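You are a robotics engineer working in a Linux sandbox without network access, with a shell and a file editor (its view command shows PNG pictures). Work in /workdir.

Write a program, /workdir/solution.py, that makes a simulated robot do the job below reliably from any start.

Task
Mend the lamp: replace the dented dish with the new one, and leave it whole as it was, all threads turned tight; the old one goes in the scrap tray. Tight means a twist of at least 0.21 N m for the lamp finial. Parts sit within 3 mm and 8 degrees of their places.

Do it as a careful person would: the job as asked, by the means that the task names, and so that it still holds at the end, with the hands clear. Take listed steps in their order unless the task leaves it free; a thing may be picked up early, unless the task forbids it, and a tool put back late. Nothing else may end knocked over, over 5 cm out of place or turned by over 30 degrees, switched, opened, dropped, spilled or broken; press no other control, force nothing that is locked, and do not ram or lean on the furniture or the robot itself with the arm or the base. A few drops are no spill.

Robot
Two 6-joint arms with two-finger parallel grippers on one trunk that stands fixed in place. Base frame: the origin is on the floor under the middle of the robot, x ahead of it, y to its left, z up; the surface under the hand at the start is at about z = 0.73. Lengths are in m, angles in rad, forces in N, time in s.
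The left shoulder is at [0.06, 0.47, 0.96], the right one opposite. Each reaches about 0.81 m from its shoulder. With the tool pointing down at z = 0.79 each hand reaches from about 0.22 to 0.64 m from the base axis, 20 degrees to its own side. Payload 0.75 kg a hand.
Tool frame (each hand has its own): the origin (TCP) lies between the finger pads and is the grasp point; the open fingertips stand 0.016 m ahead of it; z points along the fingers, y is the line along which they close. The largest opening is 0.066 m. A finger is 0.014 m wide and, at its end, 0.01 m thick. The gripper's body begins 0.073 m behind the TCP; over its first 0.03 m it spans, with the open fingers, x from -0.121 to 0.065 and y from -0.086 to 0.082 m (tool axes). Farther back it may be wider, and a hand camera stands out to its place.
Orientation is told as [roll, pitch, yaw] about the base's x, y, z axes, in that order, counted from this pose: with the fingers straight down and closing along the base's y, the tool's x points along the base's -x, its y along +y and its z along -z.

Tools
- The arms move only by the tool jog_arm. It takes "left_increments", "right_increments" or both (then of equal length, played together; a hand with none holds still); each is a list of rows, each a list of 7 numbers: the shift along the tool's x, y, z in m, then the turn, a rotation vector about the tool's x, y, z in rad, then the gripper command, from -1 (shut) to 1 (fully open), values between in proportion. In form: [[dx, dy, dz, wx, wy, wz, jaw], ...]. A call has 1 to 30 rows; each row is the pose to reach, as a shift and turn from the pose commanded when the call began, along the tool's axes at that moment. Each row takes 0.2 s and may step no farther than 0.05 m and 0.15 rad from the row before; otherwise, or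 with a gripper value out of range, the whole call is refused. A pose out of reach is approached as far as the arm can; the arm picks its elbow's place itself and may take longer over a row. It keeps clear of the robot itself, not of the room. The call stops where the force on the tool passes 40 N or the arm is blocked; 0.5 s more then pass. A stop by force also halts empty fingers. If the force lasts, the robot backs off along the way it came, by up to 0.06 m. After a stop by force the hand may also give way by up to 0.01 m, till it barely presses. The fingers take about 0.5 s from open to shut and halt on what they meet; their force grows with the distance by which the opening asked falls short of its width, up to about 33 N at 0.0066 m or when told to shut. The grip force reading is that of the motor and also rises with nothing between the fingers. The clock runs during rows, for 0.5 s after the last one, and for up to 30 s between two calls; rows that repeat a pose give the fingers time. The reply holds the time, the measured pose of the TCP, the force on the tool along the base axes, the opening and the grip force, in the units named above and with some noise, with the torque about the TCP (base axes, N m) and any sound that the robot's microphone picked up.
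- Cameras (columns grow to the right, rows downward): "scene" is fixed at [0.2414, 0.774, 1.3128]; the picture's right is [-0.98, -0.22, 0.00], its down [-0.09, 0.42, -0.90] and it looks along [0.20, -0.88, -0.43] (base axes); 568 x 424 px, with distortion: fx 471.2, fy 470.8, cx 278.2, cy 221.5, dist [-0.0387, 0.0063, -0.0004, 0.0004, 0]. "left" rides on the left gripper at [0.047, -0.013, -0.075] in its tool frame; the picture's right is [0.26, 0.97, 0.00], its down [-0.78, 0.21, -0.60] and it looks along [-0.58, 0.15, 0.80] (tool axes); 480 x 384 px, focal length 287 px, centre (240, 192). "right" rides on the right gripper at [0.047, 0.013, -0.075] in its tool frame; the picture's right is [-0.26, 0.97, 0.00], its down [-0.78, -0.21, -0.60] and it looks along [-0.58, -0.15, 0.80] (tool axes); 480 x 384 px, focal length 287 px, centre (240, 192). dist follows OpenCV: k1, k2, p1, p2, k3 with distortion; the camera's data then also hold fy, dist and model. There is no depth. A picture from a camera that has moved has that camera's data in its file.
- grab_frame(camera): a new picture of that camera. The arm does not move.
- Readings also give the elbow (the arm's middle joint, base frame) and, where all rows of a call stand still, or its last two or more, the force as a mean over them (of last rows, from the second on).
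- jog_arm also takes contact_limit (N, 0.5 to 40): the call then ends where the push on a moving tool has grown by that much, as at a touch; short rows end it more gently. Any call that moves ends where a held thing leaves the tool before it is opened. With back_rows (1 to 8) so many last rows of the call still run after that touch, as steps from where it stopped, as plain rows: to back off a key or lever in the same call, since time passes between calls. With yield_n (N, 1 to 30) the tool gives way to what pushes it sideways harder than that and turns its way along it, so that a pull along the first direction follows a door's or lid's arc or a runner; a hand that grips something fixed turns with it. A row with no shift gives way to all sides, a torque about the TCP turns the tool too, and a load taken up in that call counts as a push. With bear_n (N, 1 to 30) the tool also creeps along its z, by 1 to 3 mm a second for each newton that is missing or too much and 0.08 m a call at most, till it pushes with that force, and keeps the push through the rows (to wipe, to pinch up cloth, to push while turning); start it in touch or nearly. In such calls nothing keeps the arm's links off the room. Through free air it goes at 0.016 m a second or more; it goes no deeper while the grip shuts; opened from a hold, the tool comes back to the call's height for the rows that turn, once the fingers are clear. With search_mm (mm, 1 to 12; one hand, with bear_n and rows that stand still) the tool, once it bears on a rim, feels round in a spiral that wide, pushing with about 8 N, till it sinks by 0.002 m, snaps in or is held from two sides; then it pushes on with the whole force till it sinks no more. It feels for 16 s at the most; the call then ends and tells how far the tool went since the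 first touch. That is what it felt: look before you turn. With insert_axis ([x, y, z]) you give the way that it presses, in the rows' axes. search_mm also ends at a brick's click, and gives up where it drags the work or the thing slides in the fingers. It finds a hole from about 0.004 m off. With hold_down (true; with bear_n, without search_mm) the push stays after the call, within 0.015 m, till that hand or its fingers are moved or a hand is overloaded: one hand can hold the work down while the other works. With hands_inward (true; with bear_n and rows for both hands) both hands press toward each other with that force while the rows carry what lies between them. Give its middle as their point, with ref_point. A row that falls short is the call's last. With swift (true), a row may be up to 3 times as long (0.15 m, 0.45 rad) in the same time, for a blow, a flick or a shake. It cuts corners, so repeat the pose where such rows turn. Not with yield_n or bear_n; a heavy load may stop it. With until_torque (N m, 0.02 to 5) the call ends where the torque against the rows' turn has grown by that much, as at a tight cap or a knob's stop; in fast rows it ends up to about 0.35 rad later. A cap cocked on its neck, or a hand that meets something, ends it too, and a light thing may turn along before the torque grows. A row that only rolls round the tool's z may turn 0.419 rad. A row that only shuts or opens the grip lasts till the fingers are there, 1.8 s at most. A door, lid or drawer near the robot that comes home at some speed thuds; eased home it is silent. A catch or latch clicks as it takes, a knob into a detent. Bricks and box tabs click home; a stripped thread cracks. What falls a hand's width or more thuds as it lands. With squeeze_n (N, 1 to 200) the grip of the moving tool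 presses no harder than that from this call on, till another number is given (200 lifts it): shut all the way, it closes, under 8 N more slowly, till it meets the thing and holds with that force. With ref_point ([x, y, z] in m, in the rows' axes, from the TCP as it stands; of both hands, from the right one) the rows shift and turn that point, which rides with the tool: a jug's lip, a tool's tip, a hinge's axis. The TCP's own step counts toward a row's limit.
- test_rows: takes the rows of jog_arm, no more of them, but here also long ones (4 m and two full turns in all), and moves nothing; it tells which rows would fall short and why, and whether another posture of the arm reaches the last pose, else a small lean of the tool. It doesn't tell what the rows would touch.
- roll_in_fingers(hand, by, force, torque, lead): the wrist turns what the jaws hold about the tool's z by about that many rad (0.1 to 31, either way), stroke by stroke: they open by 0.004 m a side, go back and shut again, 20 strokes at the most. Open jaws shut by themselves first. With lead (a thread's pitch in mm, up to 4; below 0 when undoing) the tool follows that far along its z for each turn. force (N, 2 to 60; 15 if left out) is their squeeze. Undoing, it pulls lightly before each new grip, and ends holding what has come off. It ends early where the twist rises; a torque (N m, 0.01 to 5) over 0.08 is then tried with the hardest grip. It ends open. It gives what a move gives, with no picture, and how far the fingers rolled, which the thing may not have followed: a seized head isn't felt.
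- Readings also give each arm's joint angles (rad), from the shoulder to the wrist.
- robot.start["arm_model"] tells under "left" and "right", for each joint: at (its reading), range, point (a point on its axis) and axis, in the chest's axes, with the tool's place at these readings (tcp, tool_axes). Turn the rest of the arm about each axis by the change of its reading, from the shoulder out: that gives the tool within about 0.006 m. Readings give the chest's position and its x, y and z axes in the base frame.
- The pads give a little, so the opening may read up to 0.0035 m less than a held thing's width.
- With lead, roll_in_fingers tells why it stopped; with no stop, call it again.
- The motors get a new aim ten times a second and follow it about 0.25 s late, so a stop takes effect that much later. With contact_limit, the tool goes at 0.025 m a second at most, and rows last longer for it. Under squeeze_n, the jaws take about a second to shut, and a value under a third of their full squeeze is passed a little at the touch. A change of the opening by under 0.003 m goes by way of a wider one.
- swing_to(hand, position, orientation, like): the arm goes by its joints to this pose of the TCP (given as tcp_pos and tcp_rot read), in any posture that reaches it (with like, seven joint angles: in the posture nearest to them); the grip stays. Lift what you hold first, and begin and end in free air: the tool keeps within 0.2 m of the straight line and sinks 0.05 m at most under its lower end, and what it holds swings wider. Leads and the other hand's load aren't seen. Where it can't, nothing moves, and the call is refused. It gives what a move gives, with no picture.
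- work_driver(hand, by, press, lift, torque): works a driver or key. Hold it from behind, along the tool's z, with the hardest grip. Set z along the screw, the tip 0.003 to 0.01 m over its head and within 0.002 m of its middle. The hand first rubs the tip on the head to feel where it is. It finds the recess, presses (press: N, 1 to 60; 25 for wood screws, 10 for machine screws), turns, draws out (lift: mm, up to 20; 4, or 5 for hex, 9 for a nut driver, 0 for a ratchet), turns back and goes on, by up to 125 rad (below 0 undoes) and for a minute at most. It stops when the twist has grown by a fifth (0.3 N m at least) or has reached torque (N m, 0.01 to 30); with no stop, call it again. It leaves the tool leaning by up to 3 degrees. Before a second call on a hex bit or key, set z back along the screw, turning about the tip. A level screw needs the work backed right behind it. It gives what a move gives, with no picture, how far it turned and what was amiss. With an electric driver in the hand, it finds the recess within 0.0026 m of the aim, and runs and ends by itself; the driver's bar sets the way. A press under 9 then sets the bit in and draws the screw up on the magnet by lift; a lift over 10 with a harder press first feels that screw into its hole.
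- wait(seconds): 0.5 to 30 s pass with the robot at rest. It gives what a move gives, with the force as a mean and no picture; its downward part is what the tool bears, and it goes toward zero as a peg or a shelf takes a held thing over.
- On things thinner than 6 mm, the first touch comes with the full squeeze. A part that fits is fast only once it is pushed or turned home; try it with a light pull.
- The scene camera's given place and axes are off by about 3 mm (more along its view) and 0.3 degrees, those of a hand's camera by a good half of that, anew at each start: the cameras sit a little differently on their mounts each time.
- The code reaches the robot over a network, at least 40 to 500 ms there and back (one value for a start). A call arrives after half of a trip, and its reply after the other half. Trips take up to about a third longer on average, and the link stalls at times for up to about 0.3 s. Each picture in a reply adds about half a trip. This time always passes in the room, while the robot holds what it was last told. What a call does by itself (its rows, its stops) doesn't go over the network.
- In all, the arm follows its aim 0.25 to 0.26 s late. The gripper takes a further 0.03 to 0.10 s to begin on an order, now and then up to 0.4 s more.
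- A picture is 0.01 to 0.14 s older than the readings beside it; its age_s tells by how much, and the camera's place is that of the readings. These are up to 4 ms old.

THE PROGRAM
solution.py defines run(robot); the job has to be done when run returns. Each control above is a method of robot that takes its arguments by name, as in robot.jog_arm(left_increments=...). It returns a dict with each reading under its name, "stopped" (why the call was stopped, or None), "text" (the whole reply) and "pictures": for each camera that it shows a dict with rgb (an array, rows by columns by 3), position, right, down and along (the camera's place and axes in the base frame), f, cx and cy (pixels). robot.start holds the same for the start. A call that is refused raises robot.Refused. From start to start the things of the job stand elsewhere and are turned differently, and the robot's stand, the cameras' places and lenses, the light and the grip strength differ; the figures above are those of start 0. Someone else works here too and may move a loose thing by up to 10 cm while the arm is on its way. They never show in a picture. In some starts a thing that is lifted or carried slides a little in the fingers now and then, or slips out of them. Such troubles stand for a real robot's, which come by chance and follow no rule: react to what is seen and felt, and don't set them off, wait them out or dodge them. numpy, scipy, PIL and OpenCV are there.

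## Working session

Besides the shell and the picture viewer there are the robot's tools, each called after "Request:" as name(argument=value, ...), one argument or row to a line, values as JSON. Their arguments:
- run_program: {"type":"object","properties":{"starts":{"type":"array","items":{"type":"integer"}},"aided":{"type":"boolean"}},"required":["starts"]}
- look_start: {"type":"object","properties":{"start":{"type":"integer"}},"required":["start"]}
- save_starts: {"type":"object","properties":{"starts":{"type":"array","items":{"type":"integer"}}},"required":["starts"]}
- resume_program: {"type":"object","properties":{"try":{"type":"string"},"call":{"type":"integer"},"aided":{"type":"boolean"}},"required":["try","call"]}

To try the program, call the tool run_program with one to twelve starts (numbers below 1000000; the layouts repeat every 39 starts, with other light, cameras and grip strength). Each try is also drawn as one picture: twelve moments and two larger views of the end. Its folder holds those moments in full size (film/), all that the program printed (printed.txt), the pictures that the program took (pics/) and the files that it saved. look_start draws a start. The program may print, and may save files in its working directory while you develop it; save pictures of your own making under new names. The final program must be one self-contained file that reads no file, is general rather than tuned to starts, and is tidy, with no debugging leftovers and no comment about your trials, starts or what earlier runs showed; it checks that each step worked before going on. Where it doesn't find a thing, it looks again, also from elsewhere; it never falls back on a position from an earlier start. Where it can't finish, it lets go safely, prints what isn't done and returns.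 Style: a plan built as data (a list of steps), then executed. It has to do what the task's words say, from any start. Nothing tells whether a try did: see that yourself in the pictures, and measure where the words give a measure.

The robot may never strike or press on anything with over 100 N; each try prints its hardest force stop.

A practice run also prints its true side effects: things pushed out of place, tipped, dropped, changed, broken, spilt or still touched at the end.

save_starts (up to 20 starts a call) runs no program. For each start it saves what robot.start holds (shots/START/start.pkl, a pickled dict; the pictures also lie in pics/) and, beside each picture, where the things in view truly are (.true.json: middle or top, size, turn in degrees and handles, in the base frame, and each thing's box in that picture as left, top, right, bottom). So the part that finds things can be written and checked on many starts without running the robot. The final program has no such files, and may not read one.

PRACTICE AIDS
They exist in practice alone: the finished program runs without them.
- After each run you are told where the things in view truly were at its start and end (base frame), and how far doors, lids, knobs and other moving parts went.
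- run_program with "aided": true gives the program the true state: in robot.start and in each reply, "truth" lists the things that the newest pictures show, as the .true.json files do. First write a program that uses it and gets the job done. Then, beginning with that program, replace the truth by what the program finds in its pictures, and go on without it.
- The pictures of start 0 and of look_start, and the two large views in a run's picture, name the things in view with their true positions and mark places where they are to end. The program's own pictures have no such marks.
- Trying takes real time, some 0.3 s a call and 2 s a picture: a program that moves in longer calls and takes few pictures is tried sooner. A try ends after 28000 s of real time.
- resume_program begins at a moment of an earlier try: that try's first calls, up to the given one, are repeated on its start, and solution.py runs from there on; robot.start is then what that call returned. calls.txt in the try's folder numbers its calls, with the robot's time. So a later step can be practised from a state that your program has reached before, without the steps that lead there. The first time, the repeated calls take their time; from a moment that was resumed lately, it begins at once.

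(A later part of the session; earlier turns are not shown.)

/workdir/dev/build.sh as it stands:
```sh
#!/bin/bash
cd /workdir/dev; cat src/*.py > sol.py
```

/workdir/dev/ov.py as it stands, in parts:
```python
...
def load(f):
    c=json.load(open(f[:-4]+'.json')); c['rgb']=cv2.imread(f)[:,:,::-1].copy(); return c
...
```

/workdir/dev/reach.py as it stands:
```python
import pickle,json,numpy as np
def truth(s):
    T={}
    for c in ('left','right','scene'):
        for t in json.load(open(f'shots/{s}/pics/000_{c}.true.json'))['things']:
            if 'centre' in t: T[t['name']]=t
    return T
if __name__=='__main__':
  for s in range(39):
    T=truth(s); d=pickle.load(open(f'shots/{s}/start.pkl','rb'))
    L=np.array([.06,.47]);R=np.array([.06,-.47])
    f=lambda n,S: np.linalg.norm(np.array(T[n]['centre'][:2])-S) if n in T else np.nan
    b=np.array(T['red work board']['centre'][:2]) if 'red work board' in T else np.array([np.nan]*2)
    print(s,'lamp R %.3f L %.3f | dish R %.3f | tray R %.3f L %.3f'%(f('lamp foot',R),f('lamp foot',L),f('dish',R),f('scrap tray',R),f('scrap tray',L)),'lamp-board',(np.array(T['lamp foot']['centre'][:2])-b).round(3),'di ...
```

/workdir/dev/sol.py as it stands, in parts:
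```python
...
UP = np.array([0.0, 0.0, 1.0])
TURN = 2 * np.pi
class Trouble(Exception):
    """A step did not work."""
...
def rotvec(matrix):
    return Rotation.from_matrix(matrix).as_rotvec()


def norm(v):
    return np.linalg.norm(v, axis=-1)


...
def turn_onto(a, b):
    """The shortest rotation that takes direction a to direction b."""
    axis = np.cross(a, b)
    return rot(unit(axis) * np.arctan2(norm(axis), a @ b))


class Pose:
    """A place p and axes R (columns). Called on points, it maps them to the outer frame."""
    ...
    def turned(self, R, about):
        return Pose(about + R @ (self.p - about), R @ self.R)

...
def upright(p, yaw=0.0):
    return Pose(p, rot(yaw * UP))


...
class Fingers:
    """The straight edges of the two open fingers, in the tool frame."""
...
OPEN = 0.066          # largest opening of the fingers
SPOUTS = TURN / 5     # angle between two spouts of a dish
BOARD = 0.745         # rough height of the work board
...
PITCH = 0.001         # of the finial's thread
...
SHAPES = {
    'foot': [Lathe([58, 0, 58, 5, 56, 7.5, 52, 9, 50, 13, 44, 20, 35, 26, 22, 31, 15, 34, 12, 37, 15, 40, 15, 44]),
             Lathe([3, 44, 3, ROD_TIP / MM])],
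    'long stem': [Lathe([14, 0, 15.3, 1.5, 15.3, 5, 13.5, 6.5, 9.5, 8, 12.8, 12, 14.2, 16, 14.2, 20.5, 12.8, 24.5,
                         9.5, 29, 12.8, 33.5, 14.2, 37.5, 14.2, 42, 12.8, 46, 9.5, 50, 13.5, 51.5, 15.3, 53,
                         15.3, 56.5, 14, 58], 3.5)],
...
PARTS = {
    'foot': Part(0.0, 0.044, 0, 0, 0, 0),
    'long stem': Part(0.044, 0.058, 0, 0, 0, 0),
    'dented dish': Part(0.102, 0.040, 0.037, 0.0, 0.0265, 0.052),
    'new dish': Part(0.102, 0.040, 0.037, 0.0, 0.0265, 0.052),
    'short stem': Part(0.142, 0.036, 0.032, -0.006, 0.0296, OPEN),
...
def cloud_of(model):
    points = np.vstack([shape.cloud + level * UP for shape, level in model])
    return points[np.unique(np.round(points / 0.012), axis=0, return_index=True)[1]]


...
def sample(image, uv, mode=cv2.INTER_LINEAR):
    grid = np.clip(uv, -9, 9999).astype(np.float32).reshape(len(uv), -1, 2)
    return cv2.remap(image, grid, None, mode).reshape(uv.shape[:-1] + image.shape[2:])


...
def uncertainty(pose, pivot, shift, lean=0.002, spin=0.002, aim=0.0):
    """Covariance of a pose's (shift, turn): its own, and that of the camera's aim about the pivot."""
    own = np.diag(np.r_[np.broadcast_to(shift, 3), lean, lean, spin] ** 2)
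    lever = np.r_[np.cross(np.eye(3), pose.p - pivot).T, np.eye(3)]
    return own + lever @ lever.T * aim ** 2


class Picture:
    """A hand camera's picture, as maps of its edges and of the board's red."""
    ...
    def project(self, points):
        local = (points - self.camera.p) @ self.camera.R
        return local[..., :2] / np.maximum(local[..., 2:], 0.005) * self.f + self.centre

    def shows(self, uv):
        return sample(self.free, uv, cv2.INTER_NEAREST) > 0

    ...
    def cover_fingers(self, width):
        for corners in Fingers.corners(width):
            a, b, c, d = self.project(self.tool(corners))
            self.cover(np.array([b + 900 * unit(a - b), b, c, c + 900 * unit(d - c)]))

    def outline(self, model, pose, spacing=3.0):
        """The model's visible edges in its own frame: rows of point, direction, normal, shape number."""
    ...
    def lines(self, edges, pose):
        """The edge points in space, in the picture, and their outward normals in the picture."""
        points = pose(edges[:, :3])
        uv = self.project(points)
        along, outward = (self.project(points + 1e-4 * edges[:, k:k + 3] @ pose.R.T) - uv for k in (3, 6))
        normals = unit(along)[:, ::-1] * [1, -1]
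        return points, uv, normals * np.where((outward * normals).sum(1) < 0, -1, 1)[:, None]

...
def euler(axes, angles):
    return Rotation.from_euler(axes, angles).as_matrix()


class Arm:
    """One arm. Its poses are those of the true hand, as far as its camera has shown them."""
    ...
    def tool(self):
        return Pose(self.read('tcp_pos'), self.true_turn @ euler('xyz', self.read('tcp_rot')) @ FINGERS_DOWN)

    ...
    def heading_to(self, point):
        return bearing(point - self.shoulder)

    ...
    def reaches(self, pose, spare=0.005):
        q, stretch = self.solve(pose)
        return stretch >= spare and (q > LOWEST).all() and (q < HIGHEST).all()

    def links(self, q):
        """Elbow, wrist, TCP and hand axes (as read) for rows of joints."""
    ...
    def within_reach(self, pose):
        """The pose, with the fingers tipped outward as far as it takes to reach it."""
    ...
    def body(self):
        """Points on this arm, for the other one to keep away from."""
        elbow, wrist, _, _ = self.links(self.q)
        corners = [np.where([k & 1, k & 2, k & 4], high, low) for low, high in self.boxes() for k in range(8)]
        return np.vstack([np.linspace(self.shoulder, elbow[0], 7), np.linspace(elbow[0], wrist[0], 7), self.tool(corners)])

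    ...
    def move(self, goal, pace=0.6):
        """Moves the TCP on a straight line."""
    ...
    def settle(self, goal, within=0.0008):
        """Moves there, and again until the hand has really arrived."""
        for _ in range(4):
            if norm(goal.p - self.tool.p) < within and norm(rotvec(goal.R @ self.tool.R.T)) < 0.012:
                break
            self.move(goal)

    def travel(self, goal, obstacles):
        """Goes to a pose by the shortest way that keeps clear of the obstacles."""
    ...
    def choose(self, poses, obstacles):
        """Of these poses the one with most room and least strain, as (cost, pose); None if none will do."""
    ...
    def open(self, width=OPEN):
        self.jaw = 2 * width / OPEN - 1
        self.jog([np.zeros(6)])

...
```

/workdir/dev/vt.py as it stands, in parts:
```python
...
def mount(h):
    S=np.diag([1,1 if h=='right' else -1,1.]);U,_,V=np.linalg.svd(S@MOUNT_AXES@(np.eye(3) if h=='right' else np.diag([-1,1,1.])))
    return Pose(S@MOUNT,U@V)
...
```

```bash
cd /workdir/dev/src; cat > e_job.py <<'E'
# ---------------------------------------------------------------- the job

CELL = 0.005
GRID = np.stack(np.meshgrid(np.arange(0.1, 0.85, CELL), np.arange(-0.7, 0.6, CELL), [0.0], indexing='ij'), -1)[:, :, 0]
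# Hand poses for an overview (x, y to the arm's own side, z, outward lean), and for waiting.
OVERVIEWS = [(0.25, 0.17, 1.17, -0.12), (0.35, 0.17, 1.17, 0.12), (0.3, 0.34, 1.15, 0.0), (0.43, 0.14, 1.1, 0.2)]
REST = (0.27, 0.42, 1.12, 0.0)
# Radius and height of the patch that a standing thing makes on the red board.
PATCH = {'lamp': (0.057, 0.005), 'tray': (0.08, 0.02), 'new dish': (0.052, 0.022), 'dented dish': (0.052, 0.022),
         'short stem': (0.018, 0.02), 'collar': (0.021, 0.015), 'finial': (0.017, 0.02)}
SURE = 0.45           # share of its outline that a fit has to find
CARRY, FIRM = 16, 60  # squeeze, N
THREAD = 6.0 * TURN   # from tight to free
TIGHT = 0.29          # twist to aim for, N m: the 0.21 asked, and the wrist's friction


def hand_pose(p, heading, lean):
    """Fingers down, leaning toward the heading, and closing across it."""
    return Pose(p, euler('ZY', [heading, np.pi - lean]))


def disc(radius):
    size = 2 * round(radius / CELL) + 1
    return cv2.getStructuringElement(cv2.MORPH_ELLIPSE, (size, size)).astype(np.float32)


class Job:
    def __init__(self, robot):
        self.left, self.right = self.arms = Arm(robot, 'left'), Arm(robot, 'right')
        self.stack = ['foot', 'long stem', 'dented dish', 'short stem', 'collar', 'finial']
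        self.at = {}                                  # the lamp, the tray and the loose parts
        self.bare = np.zeros(GRID.shape[:2], bool)    # where the board was seen
        self.undone = 0.0                             # how far the finial is unscrewed
        self.spouts = None                            # which way the dented dish pointed

    # ------------------------------------------------------------ what is where

    def model(self, name):
        if name != 'lamp':
            return [(shape, 0.0) for shape in SHAPES[name]]
        return [(shape, self.level(part)) for part in self.stack for shape in SHAPES[part]]

    def level(self, part):
        return PARTS[part].seat + (part == 'finial') * np.clip(self.undone, 0, THREAD) / TURN * PITCH

    def period(self, name):
        """The turn after which a thing looks the same again; 0 for a round one."""
        shapes = [type(shape) for shape, _ in self.model(name)]
        return SPOUTS if Bowl in shapes else TURN / 4 if Tray in shapes else 0.0

    def obstacles(self, arm, ignore=None):
        other = self.right if arm is self.left else self.left
        clouds = [np.pad(other.body(), ((0, 0), (0, 1)), constant_values=0.045)]
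        solids = [pose(cloud_of(self.model(name))) for name, pose in self.at.items() if name != ignore]
        if self.bare.any():
            far_edge = GRID[self.bare][:, 0].max()
            solids.append(np.array([[far_edge + 0.01 + 0.5 * z, y, BOARD + z]
                                    for y in np.arange(-0.6, 0.5, 0.05) for z in np.arange(0, 0.3, 0.04)]))
        return np.vstack(clouds + [np.pad(points, ((0, 0), (0, 1))) for points in solids])

    def fit(self, picture, name, guess, shift, aim, any_yaw=False):
        """Fits a standing thing near the guess."""
        period = self.period(name)
        yaws = np.arange(6) * period / 6 if any_yaw and period else [0.0]
        spread = uncertainty(guess, picture.tool.p, shift, spin=0.08 if period else 0.002, aim=aim)
        priors = [upright(guess.p, guess.yaw + yaw) for yaw in yaws]
        return picture.search(self.model(name), priors, spread, 4000 if len(priors) == 1 else 1500)

    def accept(self, arm, picture, name, fit):
        """Takes a fit as true. The thing stands upright, so what lean it seems to have is the hand's."""
        level = turn_onto(fit.pose.z, UP)
        arm.true_turn = level @ arm.true_turn
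        picture.tool, picture.camera = (pose.turned(level, picture.tool.p) for pose in (picture.tool, picture.camera))
        self.at[name] = fit.pose.turned(level, picture.tool.p)

    def look(self, arm, name, shift=0.008, aim=0.025, picture=None, any_yaw=False):
        """Looks for a thing near its known place, and notes where it is."""
        picture = picture or arm.picture()
        fit = self.fit(picture, name, self.at[name], [shift, shift, min(shift, 0.005)], aim, any_yaw)
        if fit.score < SURE or fit.count < 40:
            return False
        self.accept(arm, picture, name, fit)
        return True

    def top_view(self, picture, height):
        """The picture laid on a level plane: where it shows red, and where it shows anything."""
        uv = picture.project(GRID + height * UP)
        return sample(picture.red, uv), picture.shows(uv).astype(np.float32)

    def spot(self, arm, picture, name):
        """Searches a whole picture for a thing that stands on the board."""
        radius, height = PATCH[name]
        red, seen = self.top_view(picture, BOARD + height)

        def share(image, inner, outer):
            total = [cv2.filter2D(x, -1, disc(outer)) - (inner > 0) * cv2.filter2D(x, -1, disc(inner))
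                     for x in (image * seen, seen)]
            return total[0] / (total[1] + 0.1 * disc(outer).sum())

        merit = share(1 - red, 0, 0.85 * radius) * share(red, 1.15 * radius, 1.15 * radius + 0.02)
        fits = []
        for _ in range(3):
            place = GRID.reshape(-1, 3)[merit.argmax()]
            if merit.max() < 0.2:
                break
            merit[norm(GRID - place) < radius] = 0
            guess = upright(place + BOARD * UP)
            fits.append(self.fit(picture, name, guess, [0.008, 0.008, 0.006], 0.035, any_yaw=True))
        fit = max(fits, key=lambda fit: (fit.score - 0.25) * fit.count, default=None)
        if fit is None or fit.score < SURE + 0.05 or fit.count < 50:
            return False
        self.accept(arm, picture, name, fit)
        return True

    def go_to(self, arm, view):
        x, y, z, lean = view
        side = np.sign(arm.shoulder[1])
        arm.travel(arm.within_reach(hand_pose([x, side * y, z], 0.0, lean)), self.obstacles(arm))

    def calibrate(self, arm, picture):
        """Finds the camera's true place on the hand from the fingers in its picture."""
        spread = np.diag([0.002] * 3 + [0.002] * 3) ** 2
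        fit = picture.search([(Fingers(), 0.0)], [picture.tool], spread)
        if fit.score > SURE:
            arm.mount = fit.pose.inv @ picture.camera
            picture.camera = picture.tool @ arm.mount

    # ------------------------------------------------------------ steps

    def survey(self):
        """Finds the lamp, the new dish, the tray and the free parts of the board."""
        wanted = ('lamp', 'tray', 'new dish')
        for arm in self.arms:
            arm.move(arm.tool + max(1.1 - arm.tool.p[2], 0.005) * UP)
        for arm in sorted(self.arms, key=lambda arm: abs(arm.tool.p[1])):
            if abs(arm.tool.p[1]) < 0.17:
                self.go_to(arm, OVERVIEWS[0])
        for number, view in enumerate(OVERVIEWS):
            for arm in self.arms:
                self.go_to(arm, view)
                picture = arm.picture(fingers_covered=False)
                self.calibrate(arm, picture)
                picture.cover_fingers(OPEN)
                if [name for name in wanted if self.spot(arm, picture, name)]:
                    red, seen = self.top_view(picture, BOARD)
                    self.bare |= cv2.morphologyEx(np.uint8(red * seen > 0.6), cv2.MORPH_OPEN, np.uint8(disc(0.01))) > 0
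            if number and all(name in self.at for name in wanted):
                return
        raise Trouble('not found: ' + ', '.join(name for name in wanted if name not in self.at))


E
cat > /workdir/dev/harness.py <<'E'
"""dev only: logs replies, pictures and fits"""
import sys,os,pickle,time,traceback; sys.path.insert(0,'/workdir/dev')
import numpy as np,cv2
np.set_printoptions(precision=1,suppress=True,linewidth=200)
LOG=[];T={};S={'n':0,'t':0,'pic':0}
def say(*a): print('%3d %5.0f'%(S['n'],S['t']),*a,flush=True)
class Spy:
    def __init__(s,robot): s._r=robot;s.start=robot.start;s.Refused=robot.Refused;s.note(robot.start)
    def note(s,r):
        S['t']=r.get('time_s',S['t'])
        for t in r.get('truth',[]):
            if 'centre' in t:
                o=T.get(t['name'])
                if o and t['name'] in('lamp foot','scrap tray') and np.linalg.norm(np.subtract(o['centre'],t['centre']))>.01: say('TRUTH MOVED',t['name'],o['centre'],t['centre'])
                T[t['name']]=t
    def __getattr__(s,k):
        f=getattr(s._r,k)
        def g(**kw):
            r=f(**kw);S['n']+=1;s.note(r)
            LOG.append((S['n'],k,kw,{a:b for a,b in r.items() if a!='pictures'}))
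            if k=='grab_frame': S['pic']=S['n']
            if r.get('stopped'): say('STOP',r['stopped'][:110])
            ex=[l for l in r['text'].split('\n') if not l.startswith(('left_','right_','chest','time_s','left joints','right joints','taken','stopped','truth'))]
            if ex and k!='grab_frame': say('TEXT',str(ex)[:200])
            return r
        return g
FITS=[]
def draw(P,model,pose,txt=''):
    im=P.rgb[:,:,::-1].copy();im[P.free==0]=im[P.free==0]//2+np.array([50,0,0],'u1')
    F=P.outline(model,pose,4.0)
    if len(F):
        _,uv,_=P.lines(F,pose)
        for u in uv[np.abs(uv).max(1)<1000]: cv2.circle(im,tuple(np.round(u*8).astype(int)),4,(0,255,0),-1,cv2.LINE_AA,3)
    cv2.putText(im,txt,(3,378),0,.5,(0,255,255),1);return im
def install(sol):
    os.makedirs('fits',exist_ok=True)
    orig=sol.Picture.search
    def label(model):
        return '+'.join(next((n for n,v in sol.SHAPES.items() if any(x is sh for x in v)),'fingers')[:6] for sh,_ in model if not isinstance(sh,sol.Bowl)).replace(' ','')
    def search(P,model,priors,spread,*a,**k):
        t=time.time();fit=orig(P,model,priors,spread,*a,**k);lab=label(model)
        desc=[(next(((n,i) for n,v in sol.SHAPES.items() for i,x in enumerate(v) if x is sh),None),lv) for sh,lv in model]
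        FITS.append(dict(pic=S['pic'],model=desc,tool=(P.tool.p,P.tool.R),camera=(P.camera.p,P.camera.R),priors=[(p.p,p.R) for p in priors],spread=spread,fit=(fit.pose.p,fit.pose.R,fit.score,fit.count),free=cv2.imencode('.png',P.free)[1],truth=dict(T)))
        if fit.score>.3: cv2.imwrite('fits/%03d_%03d_%s.jpg'%(S['pic'],len(FITS),lab),draw(P,model,fit.pose,'%d %s %.2f %d'%(S['pic'],lab,fit.score,fit.count)))
        if fit.score>.4 or len(priors)==1: say('  fit',lab,'%.2f'%fit.score,fit.count,'d',(fit.pose.p-priors[0].p)*1000,np.degrees(sol.rotvec(fit.pose.R@priors[0].R.T)),'%.1fs'%(time.time()-t))
        return fit
    sol.Picture.search=search
    acc=sol.Job.accept
    N={'lamp':('lamp foot',.1015),'tray':('scrap tray',.012),'new dish':('dish',.02),'dented dish':('dented dish',.02),'short stem':('short stem',.018),'collar':('lotus collar',.009),'finial':('lamp finial',.026)}
    def accept(job,arm,picture,name,fit):
        acc(job,arm,picture,name,fit);t=T.get(N[name][0])
        say(' seen',arm.side[0],name,(job.at[name].p*1000).round(1),'err',(job.at[name].p+[0,0,N[name][1]]-t['centre'])*1000 if t else None,'E',np.degrees(sol.rotvec(arm.true_turn)))
    sol.Job.accept=accept
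def finish(job=None):
    pickle.dump((LOG,FITS),open('log.pkl','wb'))
    if job is not None: cv2.imwrite('bare.png',job.bare[::-1,::-1].astype('u1')*255)
E
cd /workdir; cat > solution.py <<'E'
import sys; sys.path.insert(0,'/workdir/dev')
import harness as H, sol
from sol import *
def run(robot):
    H.install(sol); robot=H.Spy(robot); job=Job(robot)
    try:
        job.survey()
        for a in job.arms: H.say('mount',a.mount.p*1000)
        L=job.at['lamp'].p
        for a,o in(job.arms,job.arms[::-1]):
            job.go_to(o,REST); h=a.heading_to(L)
            for dh,lean,back in((0,0,.065),(1.5,0,.065),(-2.5,0,.065),(0,.5,.09),(0,.9,.09),(.5,.9,.12),(0,.9,.22)):
                g=hand_pose(job.at['lamp'].p+(.216 if lean==0 else .18)*UP,h+dh,lean);g=g+(-back*g.z)
                if dh==0: g=a.within_reach(g)
                if not a.reaches(g): continue
                H.say('view',a.side,dh,lean,back)
                a.travel(g,job.obstacles(a)); e=a.tool.p-g.p; a.settle(g);H.say('arrived',e*1000,(a.tool.p-g.p)*1000)
                job.look(a,'lamp',.01,.035,any_yaw=False)
            n='tray' if a is job.left else 'new dish'
            c=a.choose([a.within_reach(hand_pose(job.at[n].p+.11*UP,a.heading_to(job.at[n].p)+d,0)) for d in np.arange(-2.5,2.6,.5)],job.obstacles(a))
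            a.travel(c[1],job.obstacles(a)); job.look(a,n,.012,.035)
    except Exception: H.traceback.print_exc(file=sys.stdout)
    H.finish(job)
E
dev/build.sh; python - <<'E'
import sys; sys.path.insert(0,'/workdir/dev')
from sol import *
import pickle,time,cv2
import harness as H
from reach import truth
class R: pass
for s in range(6):
    r=R();r.start=pickle.load(open(f'shots/{s}/start.pkl','rb'));job=Job(r);T=truth(s)
    for a in job.arms:
        _,_,tcp,RR=a.links(a.q);assert norm(tcp[0]-a.tool.p)<1e-6 and np.abs(RR[0]-a.tool.R).max()<1e-6
        t=time.time();P=Picture(r.start['pictures'][a.side],a.tool,a.mount);m0=a.mount;job.calibrate(a,P);P.cover_fingers(OPEN)
        print(s,a.side,(a.mount.p-m0.p)*1000,[(n,((job.at[n].p-T[k]['centre'])[:2]*1000).round()) for n,k in(('lamp','lamp foot'),('tray','scrap tray'),('new dish','dish')) if job.spot(a,P,n)],np.degrees(rotvec(a.true_turn)),round(time.time()-t,1))
E
```

```text
0 left [ 0.5  0.7 -0.8] [('lamp', array([ 12., -11.])), ('tray', array([  6., -12.]))] [-0.9  0.8  0. ] 4.8
0 right [ 1.1  1.4 -0.4] [('lamp', array([-5., -1.])), ('new dish', array([-7.,  7.]))] [3.2 2.4 0. ] 4.6
1 left [ 0.3 -1.   2.4] [('tray', array([-27., -14.]))] [0. 0. 0.] 4.4
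1 right [ 0.3  1.6 -2. ] [('lamp', array([ -7., -15.])), ('new dish', array([-12., -10.]))] [ 0.1 -0.1 -0. ] 4.1
2 left [-0.1  0.8 -1.2] [('lamp', array([9., 5.])), ('tray', array([-7., -3.]))] [-3.1  0.3 -0. ] 4.0
2 right [ 0.4 -0.9 -0.5] [('lamp', array([13.,  0.])), ('new dish', array([-14.,  -8.]))] [-0.8 -2.2 -0. ] 4.8
3 left [-0.5  0.7  0.2] [('tray', array([5., 3.]))] [-0.9  0.6  0. ] 4.7
3 right [ 0.3 -0.7 -1.5] [('lamp', array([ 3., -0.])), ('new dish', array([1., 1.]))] [3.1 2.1 0. ] 4.5
4 left [ 1.9 -1.4 -3.2] [('lamp', array([ -1., -26.])), ('tray', array([ -7., -14.]))] [3.5 2.  0. ] 4.2
4 right [-0.9 -0.8  1.1] [('lamp', array([-2.,  2.])), ('tray', array([-263., -469.])), ('new dish', array([11., 16.]))] [ 2.8 -2.3 -0. ] 4.2
5 left [ 0.4 -0.7 -1.4] [('tray', array([11., -5.]))] [-2.4 -2.9  0. ] 4.5
5 right [ 2.5 -0.2 -2.9] [('tray', array([ 202., -302.])), ('new dish', array([-27., -20.]))] [-2.2  5.3 -0. ] 4.9
```

```bash
cd /workdir; ls; ls dev dev/src runs; cat dev/build.sh; wc -l dev/src/*.py; cat dev/src/a_geom.py dev/src/b_shapes.py
```

```text
dev
pics
runs
shots
solution.py
start0
dev:
__pycache__
build.sh
fing.py
harness.py
kin.py
lay.py
ov.py
pp.sh
reach.py
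rect.py
rim.py
s.png
sheet.py
sheet0.png
sheet1.png
sheet2.png
sheet3.png
sol.py
src
survey.py
vis.py
vt.py

dev/src:
a_geom.py
b_shapes.py
c_vision.py
d_arm.py
e_job.py

runs:
002_start1
004_start0
005_start0
006_start0
007_start0
008_start0
009_start0
010_start0
011_start0
012_start0
013_start0
013_start39
014_start0
014_start39
#!/bin/bash
cd /workdir/dev; cat src/*.py > sol.py
   95 dev/src/a_geom.py
  158 dev/src/b_shapes.py
  146 dev/src/c_vision.py
  236 dev/src/d_arm.py
  151 dev/src/e_job.py
  786 total
"""Mend the temple lamp: swap its dented dish for the new one and tighten the finial again.

The hand cameras find each thing by fitting its outline to the picture. The same fit shows how
far the hand leans from what the motors read, so every grip is aimed relative to the thing itself.
Lengths are in m and angles in rad, except in the shape tables (mm, degrees).
"""
from collections import namedtuple

import cv2
import numpy as np
from scipy.spatial.transform import Rotation

MM = 0.001
UP = np.array([0.0, 0.0, 1.0])
TURN = 2 * np.pi


class Trouble(Exception):
    """A step did not work."""


class Dropped(Trouble):
    """The part is no longer in the fingers."""


# ---------------------------------------------------------------- geometry

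def rot(vector):
    return Rotation.from_rotvec(vector).as_matrix()


def rotvec(matrix):
    return Rotation.from_matrix(matrix).as_rotvec()


def norm(v):
    return np.linalg.norm(v, axis=-1)


def unit(v):
    return v / np.maximum(norm(v), 1e-12)[..., None]


def bearing(v):
    return np.arctan2(v[..., 1], v[..., 0])


def wrap(angle, period=TURN):
    return (angle + period / 2) % period - period / 2


def turn_onto(a, b):
    """The shortest rotation that takes direction a to direction b."""
    axis = np.cross(a, b)
    return rot(unit(axis) * np.arctan2(norm(axis), a @ b))


class Pose:
    """A place p and axes R (columns). Called on points, it maps them to the outer frame."""

    def __init__(self, p=(0, 0, 0), R=np.eye(3)):
        self.p, self.R = np.array(p, float), np.array(R, float)

    def __call__(self, points):
        return np.asarray(points) @ self.R.T + self.p

    def __matmul__(self, other):
        return Pose(self(other.p), self.R @ other.R)

    def __add__(self, shift):
        return Pose(self.p + shift, self.R)

    @property
    def inv(self):
        return Pose(-self.R.T @ self.p, self.R.T)

    @property
    def z(self):
        return self.R[:, 2]

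    @property
    def yaw(self):
        return bearing((turn_onto(self.z, UP) @ self.R)[:, 0])

    def turned(self, R, about):
        return Pose(about + R @ (self.p - about), R @ self.R)

    def toward(self, other, share):
        return Pose(self.p + share * (other.p - self.p), rot(share * rotvec(other.R @ self.R.T)) @ self.R)


def upright(p, yaw=0.0):
    return Pose(p, rot(yaw * UP))


# ---------------------------------------------------------------- shapes of the things
# edges(eye, step) gives points on the lines that an eye sees, their directions, and the outward
# normal where a line is part of the silhouette. hides(points, rays) tells which points lie behind
# the shape, from samples along their lines of sight. cloud holds points on its surface.

class Lathe:
    """A turned body, from its outline (radius, height), bottom first."""

    def __init__(self, outline, bore=0.0):
        self.outline = np.reshape(outline, (-1, 2)) * MM
        self.bore = bore * MM
        (_, bottom), (_, top) = self.outline[[0, -1]]
        heights = np.r_[self.outline[:, 1], np.arange(bottom, top, 0.012)]
        radii = np.interp(heights, *self.outline.T[::-1])
        self.cloud = np.array([[r * np.cos(a), r * np.sin(a), z]
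                               for r, z in zip(radii, heights) for a in np.arange(16) * TURN / 16])

    def edges(self, eye, step):
        line = np.vstack([[self.bore, self.outline[0, 1]], self.outline, [self.bore, self.outline[-1, 1]]])
        sides = np.diff(line, axis=0)
        normals = unit(sides[:, ::-1] * [1, -1])
        away = norm(eye[:2]) + 1e-9
        rows = [np.zeros((0, 9))]
        for start, side, n in zip(line, sides, normals):
            lever = n[0] * start[0] - n[1] * (eye[2] - start[1])
            if abs(lever) < abs(n[0]) * away:
                count = max(1, round(norm(side) / step))
                grazing = np.arccos(lever / (n[0] * away))
                rows += [[*(start + side * (k + 0.5) / count), angle, *unit(side), 0, *n, 1]
                         for k in range(count) for angle in (-grazing, grazing)]
        corners = list(zip(line[1:-1], normals[:-1], normals[1:]))
        if self.bore:
            inward = np.array([-1, 0])
            corners += [(line[0], inward, normals[0]), (line[-1], normals[-1], inward)]
        for (r, z), below, above in corners:
            if below[0] * above[1] > below[1] * above[0]:
                angles = np.linspace(-np.pi, np.pi, max(8, int(TURN * r / step)), endpoint=False)
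                one, two = (n[0] * (away * np.cos(angles) - r) + n[1] * (eye[2] - z) > 0 for n in (below, above))
                ring = np.tile([r, z, 0, 0, 0, 1, *unit(below + above), 0], (len(angles), 1))
                ring[:, 2], ring[:, 8] = angles, (one != two) & (r > self.bore)
                rows.append(ring[(one != two) | (one & two & (below @ above < 0.6))])
        r, z, angle, along_r, along_z, around, normal_r, normal_z, outer = np.vstack(rows).T[..., None]
        out = np.hstack([np.cos(angle + bearing(eye)), np.sin(angle + bearing(eye)), 0 * angle])
        return (out * r + UP * z, out * along_r + UP * along_z + np.cross(UP, out) * around,
                (out * normal_r + UP * normal_z) * outer)

    def hides(self, points, rays):
        radius = np.interp(rays[..., 2], *self.outline.T[::-1], left=0, right=0)
        return (np.hypot(rays[..., 0], rays[..., 1]) < radius - 0.4 * MM).any(1)


class Bowl:
    """The five-spouted bowl of a dish, from its rim (angle from a spout, radius) and its height."""

    def __init__(self, rim, height):
        self.table = np.reshape(rim, (-1, 2)) * [np.pi / 180, MM]
        self.height = height * MM
        self.cloud = self.rim(np.arange(30) * TURN / 30)

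    def rim(self, angle):
        r = np.interp(np.abs(wrap(angle, SPOUTS)), *self.table.T)
        return np.stack([r * np.cos(angle), r * np.sin(angle), 0 * r + self.height], -1)

    def edges(self, eye, step):
        angle = np.linspace(0, TURN, int(0.3 / step), endpoint=False)
        along = unit(self.rim(angle + 0.02) - self.rim(angle - 0.02))
        return self.rim(angle), along, np.cross(along, UP)

    def hides(self, points, rays):
        def depth(q):
            share = norm(q[..., :2]) / np.interp(np.abs(wrap(bearing(q), SPOUTS)), *self.table.T)
            floor = self.height * np.maximum((share - 0.45) / 0.55, 0.16)
            return np.minimum(q[..., 2] - floor, self.height - q[..., 2])

        held_in = (depth(points) > -MM) & (points[:, 2] > 7 * MM) & (rays[:, -1, 2] > points[:, 2] + 0.04)
        return (depth(rays) > 0.3 * MM).any(1) & ~held_in


class Tray:
    """A square tray, from its half widths at the bottom and the rim, and its height."""

    def __init__(self, bottom, rim, height):
        self.rings = ((bottom * MM, 0.0), (rim * MM, height * MM))
        self.cloud = self.edges(UP, 0.015)[0]

    def edges(self, eye, step):
        rows = []
        for out in np.array([[1, 0, 0], [0, 1, 0], [-1, 0, 0], [0, -1, 0]]):
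            along, facing = np.cross(UP, out), eye @ out > self.rings[1][0] + 0.1 * eye[2]
            for half, z in self.rings[0 if facing else 1:]:
                rows += [(out * half + along * s + UP * z, along, out * (not (facing and z)))
                         for s in np.arange(0.012 - half, half - 0.012, step)]
        return np.transpose(rows, (1, 0, 2))

    def hides(self, points, rays):
        return np.zeros(len(points), bool)


class Fingers:
    """The straight edges of the two open fingers, in the tool frame."""

    OUTLINE = np.array([[25, 27.8, -55], [9, 0.5, 15.5], [-0.4, -0.2, 14], [-27.3, 7.5, -55]]) * MM
    hides = Tray.hides

    @classmethod
    def corners(cls, width):
        return [(cls.OUTLINE + [0, width / 2, 0]) * [1, side, 1] for side in (-1, 1)]

    def edges(self, eye, step):
        rows = [(a + (b - a) * share, unit(b - a), np.zeros(3))
                for finger in self.corners(OPEN) for a, b in zip(finger, finger[1:])
                for share in np.linspace(0, 1, int(norm(b - a) / step) + 3)[1:-1]]
        return np.transpose(rows, (1, 0, 2))


OPEN = 0.066          # largest opening of the fingers
SPOUTS = TURN / 5     # angle between two spouts of a dish
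BOARD = 0.745         # rough height of the work board
ROD_TIP = 0.203       # above the bottom of the foot
PITCH = 0.001         # of the finial's thread

DISH = [Lathe([21, 0, 21, 3.5, 11, 3.6, 11, 14, 12, 15, 12, 34, 13.5, 35.5, 13.5, 40], 3.5),
        Bowl([0, 59.1, 2.5, 58.6, 5, 56.5, 8, 53.5, 12, 49.8, 18, 48, 36, 47.9], 21.6)]
SHAPES = {
    'foot': [Lathe([58, 0, 58, 5, 56, 7.5, 52, 9, 50, 13, 44, 20, 35, 26, 22, 31, 15, 34, 12, 37, 15, 40, 15, 44]),
             Lathe([3, 44, 3, ROD_TIP / MM])],
    'long stem': [Lathe([14, 0, 15.3, 1.5, 15.3, 5, 13.5, 6.5, 9.5, 8, 12.8, 12, 14.2, 16, 14.2, 20.5, 12.8, 24.5,
                         9.5, 29, 12.8, 33.5, 14.2, 37.5, 14.2, 42, 12.8, 46, 9.5, 50, 13.5, 51.5, 15.3, 53,
                         15.3, 56.5, 14, 58], 3.5)],
    'dented dish': DISH,
    'new dish': DISH,
    'short stem': [Lathe([14, 0, 15.2, 1.5, 15.2, 5, 13.5, 6.5, 9.5, 8, 12.3, 10, 13.3, 13, 12.3, 16, 9.5, 18,
                          12.3, 20, 13.3, 23, 12.3, 26, 9.5, 28, 13.5, 29.5, 15.2, 31, 15.2, 34.5, 14, 36], 3.5)],
    'collar': [Lathe([15, 0, 18, 2, 20.2, 4.5, 21.5, 8.5, 21.5, 18], 3.5)],
    'finial': [Lathe([14.5, 0, 14.5, 14.3, 7.5, 16.5, 10.8, 19.5, 12.4, 23, 12.4, 27, 10.5, 31, 5.5, 34, 7.6, 36.3,
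                      3.5, 38.3, 4.4, 41.3, 3.3, 47, 0.5, 52])],
    'tray': [Tray(73, 75, 24)],
}

# seat: height of the part's bottom in the lamp. The pads, 'ahead' of the TCP, take it at the
# height 'grip', where it is 'width' wide; they come to it with the given opening.
Part = namedtuple('Part', 'seat height grip ahead width opening')
PARTS = {
    'foot': Part(0.0, 0.044, 0, 0, 0, 0),
    'long stem': Part(0.044, 0.058, 0, 0, 0, 0),
    'dented dish': Part(0.102, 0.040, 0.037, 0.0, 0.0265, 0.052),
    'new dish': Part(0.102, 0.040, 0.037, 0.0, 0.0265, 0.052),
    'short stem': Part(0.142, 0.036, 0.032, -0.006, 0.0296, OPEN),
    'collar': Part(0.178, 0.018, 0.014, 0.007, 0.0425, OPEN),
    'finial': Part(0.196, 0.052, 0.010, 0.010, 0.0283, OPEN),
}


def cloud_of(model):
    points = np.vstack([shape.cloud + level * UP for shape, level in model])
    return points[np.unique(np.round(points / 0.012), axis=0, return_index=True)[1]]
```

```bash
cd /workdir; cat dev/src/c_vision.py
```

```text
# ---------------------------------------------------------------- finding a shape in a picture
# A model is a list of (shape, height of its bottom).

Fit = namedtuple('Fit', 'pose score count')


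def sample(image, uv, mode=cv2.INTER_LINEAR):
    grid = np.clip(uv, -9, 9999).astype(np.float32).reshape(len(uv), -1, 2)
    return cv2.remap(image, grid, None, mode).reshape(uv.shape[:-1] + image.shape[2:])


def doubled(normals):
    """Directions as (cos, sin) of twice their angle, so that opposite ones are alike."""
    return np.stack([normals[:, 0] ** 2 - normals[:, 1] ** 2, 2 * normals[:, 0] * normals[:, 1]], 1)


def uncertainty(pose, pivot, shift, lean=0.002, spin=0.002, aim=0.0):
    """Covariance of a pose's (shift, turn): its own, and that of the camera's aim about the pivot."""
    own = np.diag(np.r_[np.broadcast_to(shift, 3), lean, lean, spin] ** 2)
    lever = np.r_[np.cross(np.eye(3), pose.p - pivot).T, np.eye(3)]
    return own + lever @ lever.T * aim ** 2


class Picture:
    """A hand camera's picture, as maps of its edges and of the board's red."""

    def __init__(self, shot, tool, mount):
        self.rgb, self.tool, self.camera = shot['rgb'], tool, tool @ mount
        self.f, self.centre = shot['f'], np.array([shot['cx'], shot['cy']]) - 0.5
        smooth = cv2.GaussianBlur(self.rgb.astype(np.float32), (0, 0), 0.8)
        gx, gy = (cv2.Sobel(smooth, -1, *order) / 8 for order in ((1, 0), (0, 1)))
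        xx, yy, xy = (gx * gx).sum(2), (gy * gy).sum(2), (gx * gy).sum(2)
        self.tensor = np.dstack([xx - yy, 2 * xy, xx + yy])
        self.field = self.tensor[..., :2] / (self.tensor[..., 2:] + 60)
        self.red = np.clip((np.log(smooth + 8) @ np.float32([1, -2, 1]) - 0.15) / 0.35, 0, 1)
        self.free = np.zeros(xx.shape, np.uint8)
        self.free[3:-3, 3:-3] = 1

    def project(self, points):
        local = (points - self.camera.p) @ self.camera.R
        return local[..., :2] / np.maximum(local[..., 2:], 0.005) * self.f + self.centre

    def shows(self, uv):
        return sample(self.free, uv, cv2.INTER_NEAREST) > 0

    def cover(self, uv):
        """Leaves the region around these picture points out of all later fits."""
        hull = cv2.convexHull(np.round(uv).astype(np.int32))
        cv2.fillPoly(self.free, [hull], 0)
        cv2.polylines(self.free, [hull], True, 0, 7)

    def cover_fingers(self, width):
        for corners in Fingers.corners(width):
            a, b, c, d = self.project(self.tool(corners))
            self.cover(np.array([b + 900 * unit(a - b), b, c, c + 900 * unit(d - c)]))

    def outline(self, model, pose, spacing=3.0):
        """The model's visible edges in its own frame: rows of point, direction, normal, shape number."""
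        eye = pose.inv(self.camera.p)
        rows = []
        for number, (shape, level) in enumerate(model):
            step = spacing * norm(eye - (level + 0.02) * UP) / self.f
            points, along, outward = shape.edges(eye - level * UP, step)
            rows.append(np.c_[points + level * UP, along, outward, np.full(len(points), number)])
        edges = np.vstack(rows)
        rays = edges[:, None, :3] + unit(eye - edges[:, None, :3]) * np.linspace(0.04, 0.42, 45)[:, None] ** 2
        for shape, level in model:
            seen = ~shape.hides(edges[:, :3] - level * UP, rays - level * UP)
            edges, rays = edges[seen], rays[seen]
        return edges

    def lines(self, edges, pose):
        """The edge points in space, in the picture, and their outward normals in the picture."""
        points = pose(edges[:, :3])
        uv = self.project(points)
        along, outward = (self.project(points + 1e-4 * edges[:, k:k + 3] @ pose.R.T) - uv for k in (3, 6))
        normals = unit(along)[:, ::-1] * [1, -1]
        return points, uv, normals * np.where((outward * normals).sum(1) < 0, -1, 1)[:, None]

    def match(self, edges, pose, reach):
        """For each edge point: how far along its normal the picture has that edge, and how surely."""
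        points, uv, normals = self.lines(edges, pose)
        offsets = np.arange(-reach - 1, reach + 1.1, 0.5)
        across = uv[:, None] + offsets[:, None] * normals[:, None]
        tensor = sample(self.tensor, across)
        strength = np.sqrt(np.maximum(2 * (tensor[..., :2] * doubled(normals)[:, None]).sum(2) - tensor[..., 2], 0))
        outside, inside = (sample(self.red, across + side * normals[:, None]) for side in (2.5, -2.5))
        liking = 1 + 0.8 * (outside - inside) * edges[:, 6:9].any(1)[:, None]
        merit = (liking * strength / (strength + 12) * np.exp(-0.5 * (offsets / reach) ** 2))[:, 1:-1]
        merit *= (strength[:, 1:-1] >= strength[:, :-2]) & (strength[:, 1:-1] > strength[:, 2:])
        each, best = np.arange(len(uv)), merit.argmax(1) + 1
        before, peak, after = (strength[each, best + k] for k in (-1, 0, 1))
        offset = offsets[best] + np.clip((before - after) / np.minimum(before - 2 * peak + after, -1e-6), -1, 1) / 4
        sure = (merit.max(1) > 0) * peak ** 2 / (peak ** 2 + 40) * np.minimum(liking[each, best], 1)
        slope = np.c_[normals * self.f, -(normals * (uv - self.centre)).sum(1)] @ self.camera.R.T
        slope /= np.maximum((points - self.camera.p) @ self.camera.z, 0.005)[:, None]
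        return np.c_[slope, np.cross(points - pose.p, slope)], offset, sure, self.shows(uv)

    def refine(self, model, pose, prior, spread, rounds=((8, 6), (4, 3, 2), (2, 2))):
        """Robust Gauss-Newton fit of the pose; spread is its covariance around the prior."""
        stiffness = np.linalg.inv(spread)
        for reaches in rounds:
            edges = self.outline(model, pose)
            if len(edges) < 8:
                return Fit(pose, 0.0, 0)
            for reach in reaches:
                jacobian, offset, sure, shown = self.match(edges, pose, reach)
                drift = np.r_[pose.p - prior.p, rotvec(pose.R @ prior.R.T)]
                step = np.zeros(6)
                for _ in range(4):
                    weight = 0.25 * shown * sure / ((reach / 3) ** 2 + (offset - jacobian @ step) ** 2)
                    step = np.linalg.solve(jacobian.T * weight @ jacobian + stiffness,
                                           jacobian.T @ (weight * offset) - stiffness @ drift)
                pose = Pose(pose.p + step[:3], rot(step[3:]) @ pose.R)
        good = shown * sure * np.exp(-0.5 * ((offset - jacobian @ step) / 0.9) ** 2)
        return Fit(pose, good.sum() / max(shown.sum(), 1), int(shown.sum()))

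    def search(self, model, priors, spread, tries=4000, keep=4):
        """Tries many poses around the priors on blurred edge maps, then refines the best few."""
        fields = [cv2.GaussianBlur(self.field * self.free[..., None], (0, 0), blur) for blur in (5, 3.5, 2.5)]
        random, root = np.random.default_rng(0), np.linalg.cholesky(spread)
        hopefuls = []
        for prior in priors:
            edges = self.outline(model, prior, 6.0)
            if len(edges) < 8:
                continue
            edges = edges[::len(edges) // 160 + 1]
            points, _, normals = self.lines(edges, prior)
            best = np.zeros((1, 6))
            for field, count, width in zip(fields, (tries, tries // 3, tries // 4), (1, 0.25, 0.1)):
                steps = best[np.arange(count) % len(best)] + width * random.normal(size=(count, 6)) @ root.T
                steps = np.r_[best, steps]
                uv = self.project((points - prior.p) @ rot(-steps[:, 3:]) + prior.p + steps[:, None, :3])
                score = (sample(field, uv) * doubled(normals)).sum(2).mean(1)
                order = np.argsort(-score)[:40]
                best = steps[order]
            tried = []
            for k in order:
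                if all(norm(uv[k] - uv[other]).mean() > 6 for other in tried):
                    tried.append(k)
                    hopefuls.append((score[k], Pose(prior.p + steps[k, :3], rot(steps[k, 3:]) @ prior.R), prior))
        hopefuls.sort(key=lambda h: -h[0])
        fits = [self.refine(model, pose, prior, spread) for _, pose, prior in hopefuls[:keep]]
        return max(fits, key=lambda fit: (fit.score - 0.25) * fit.count, default=Fit(priors[0], 0.0, 0))
```

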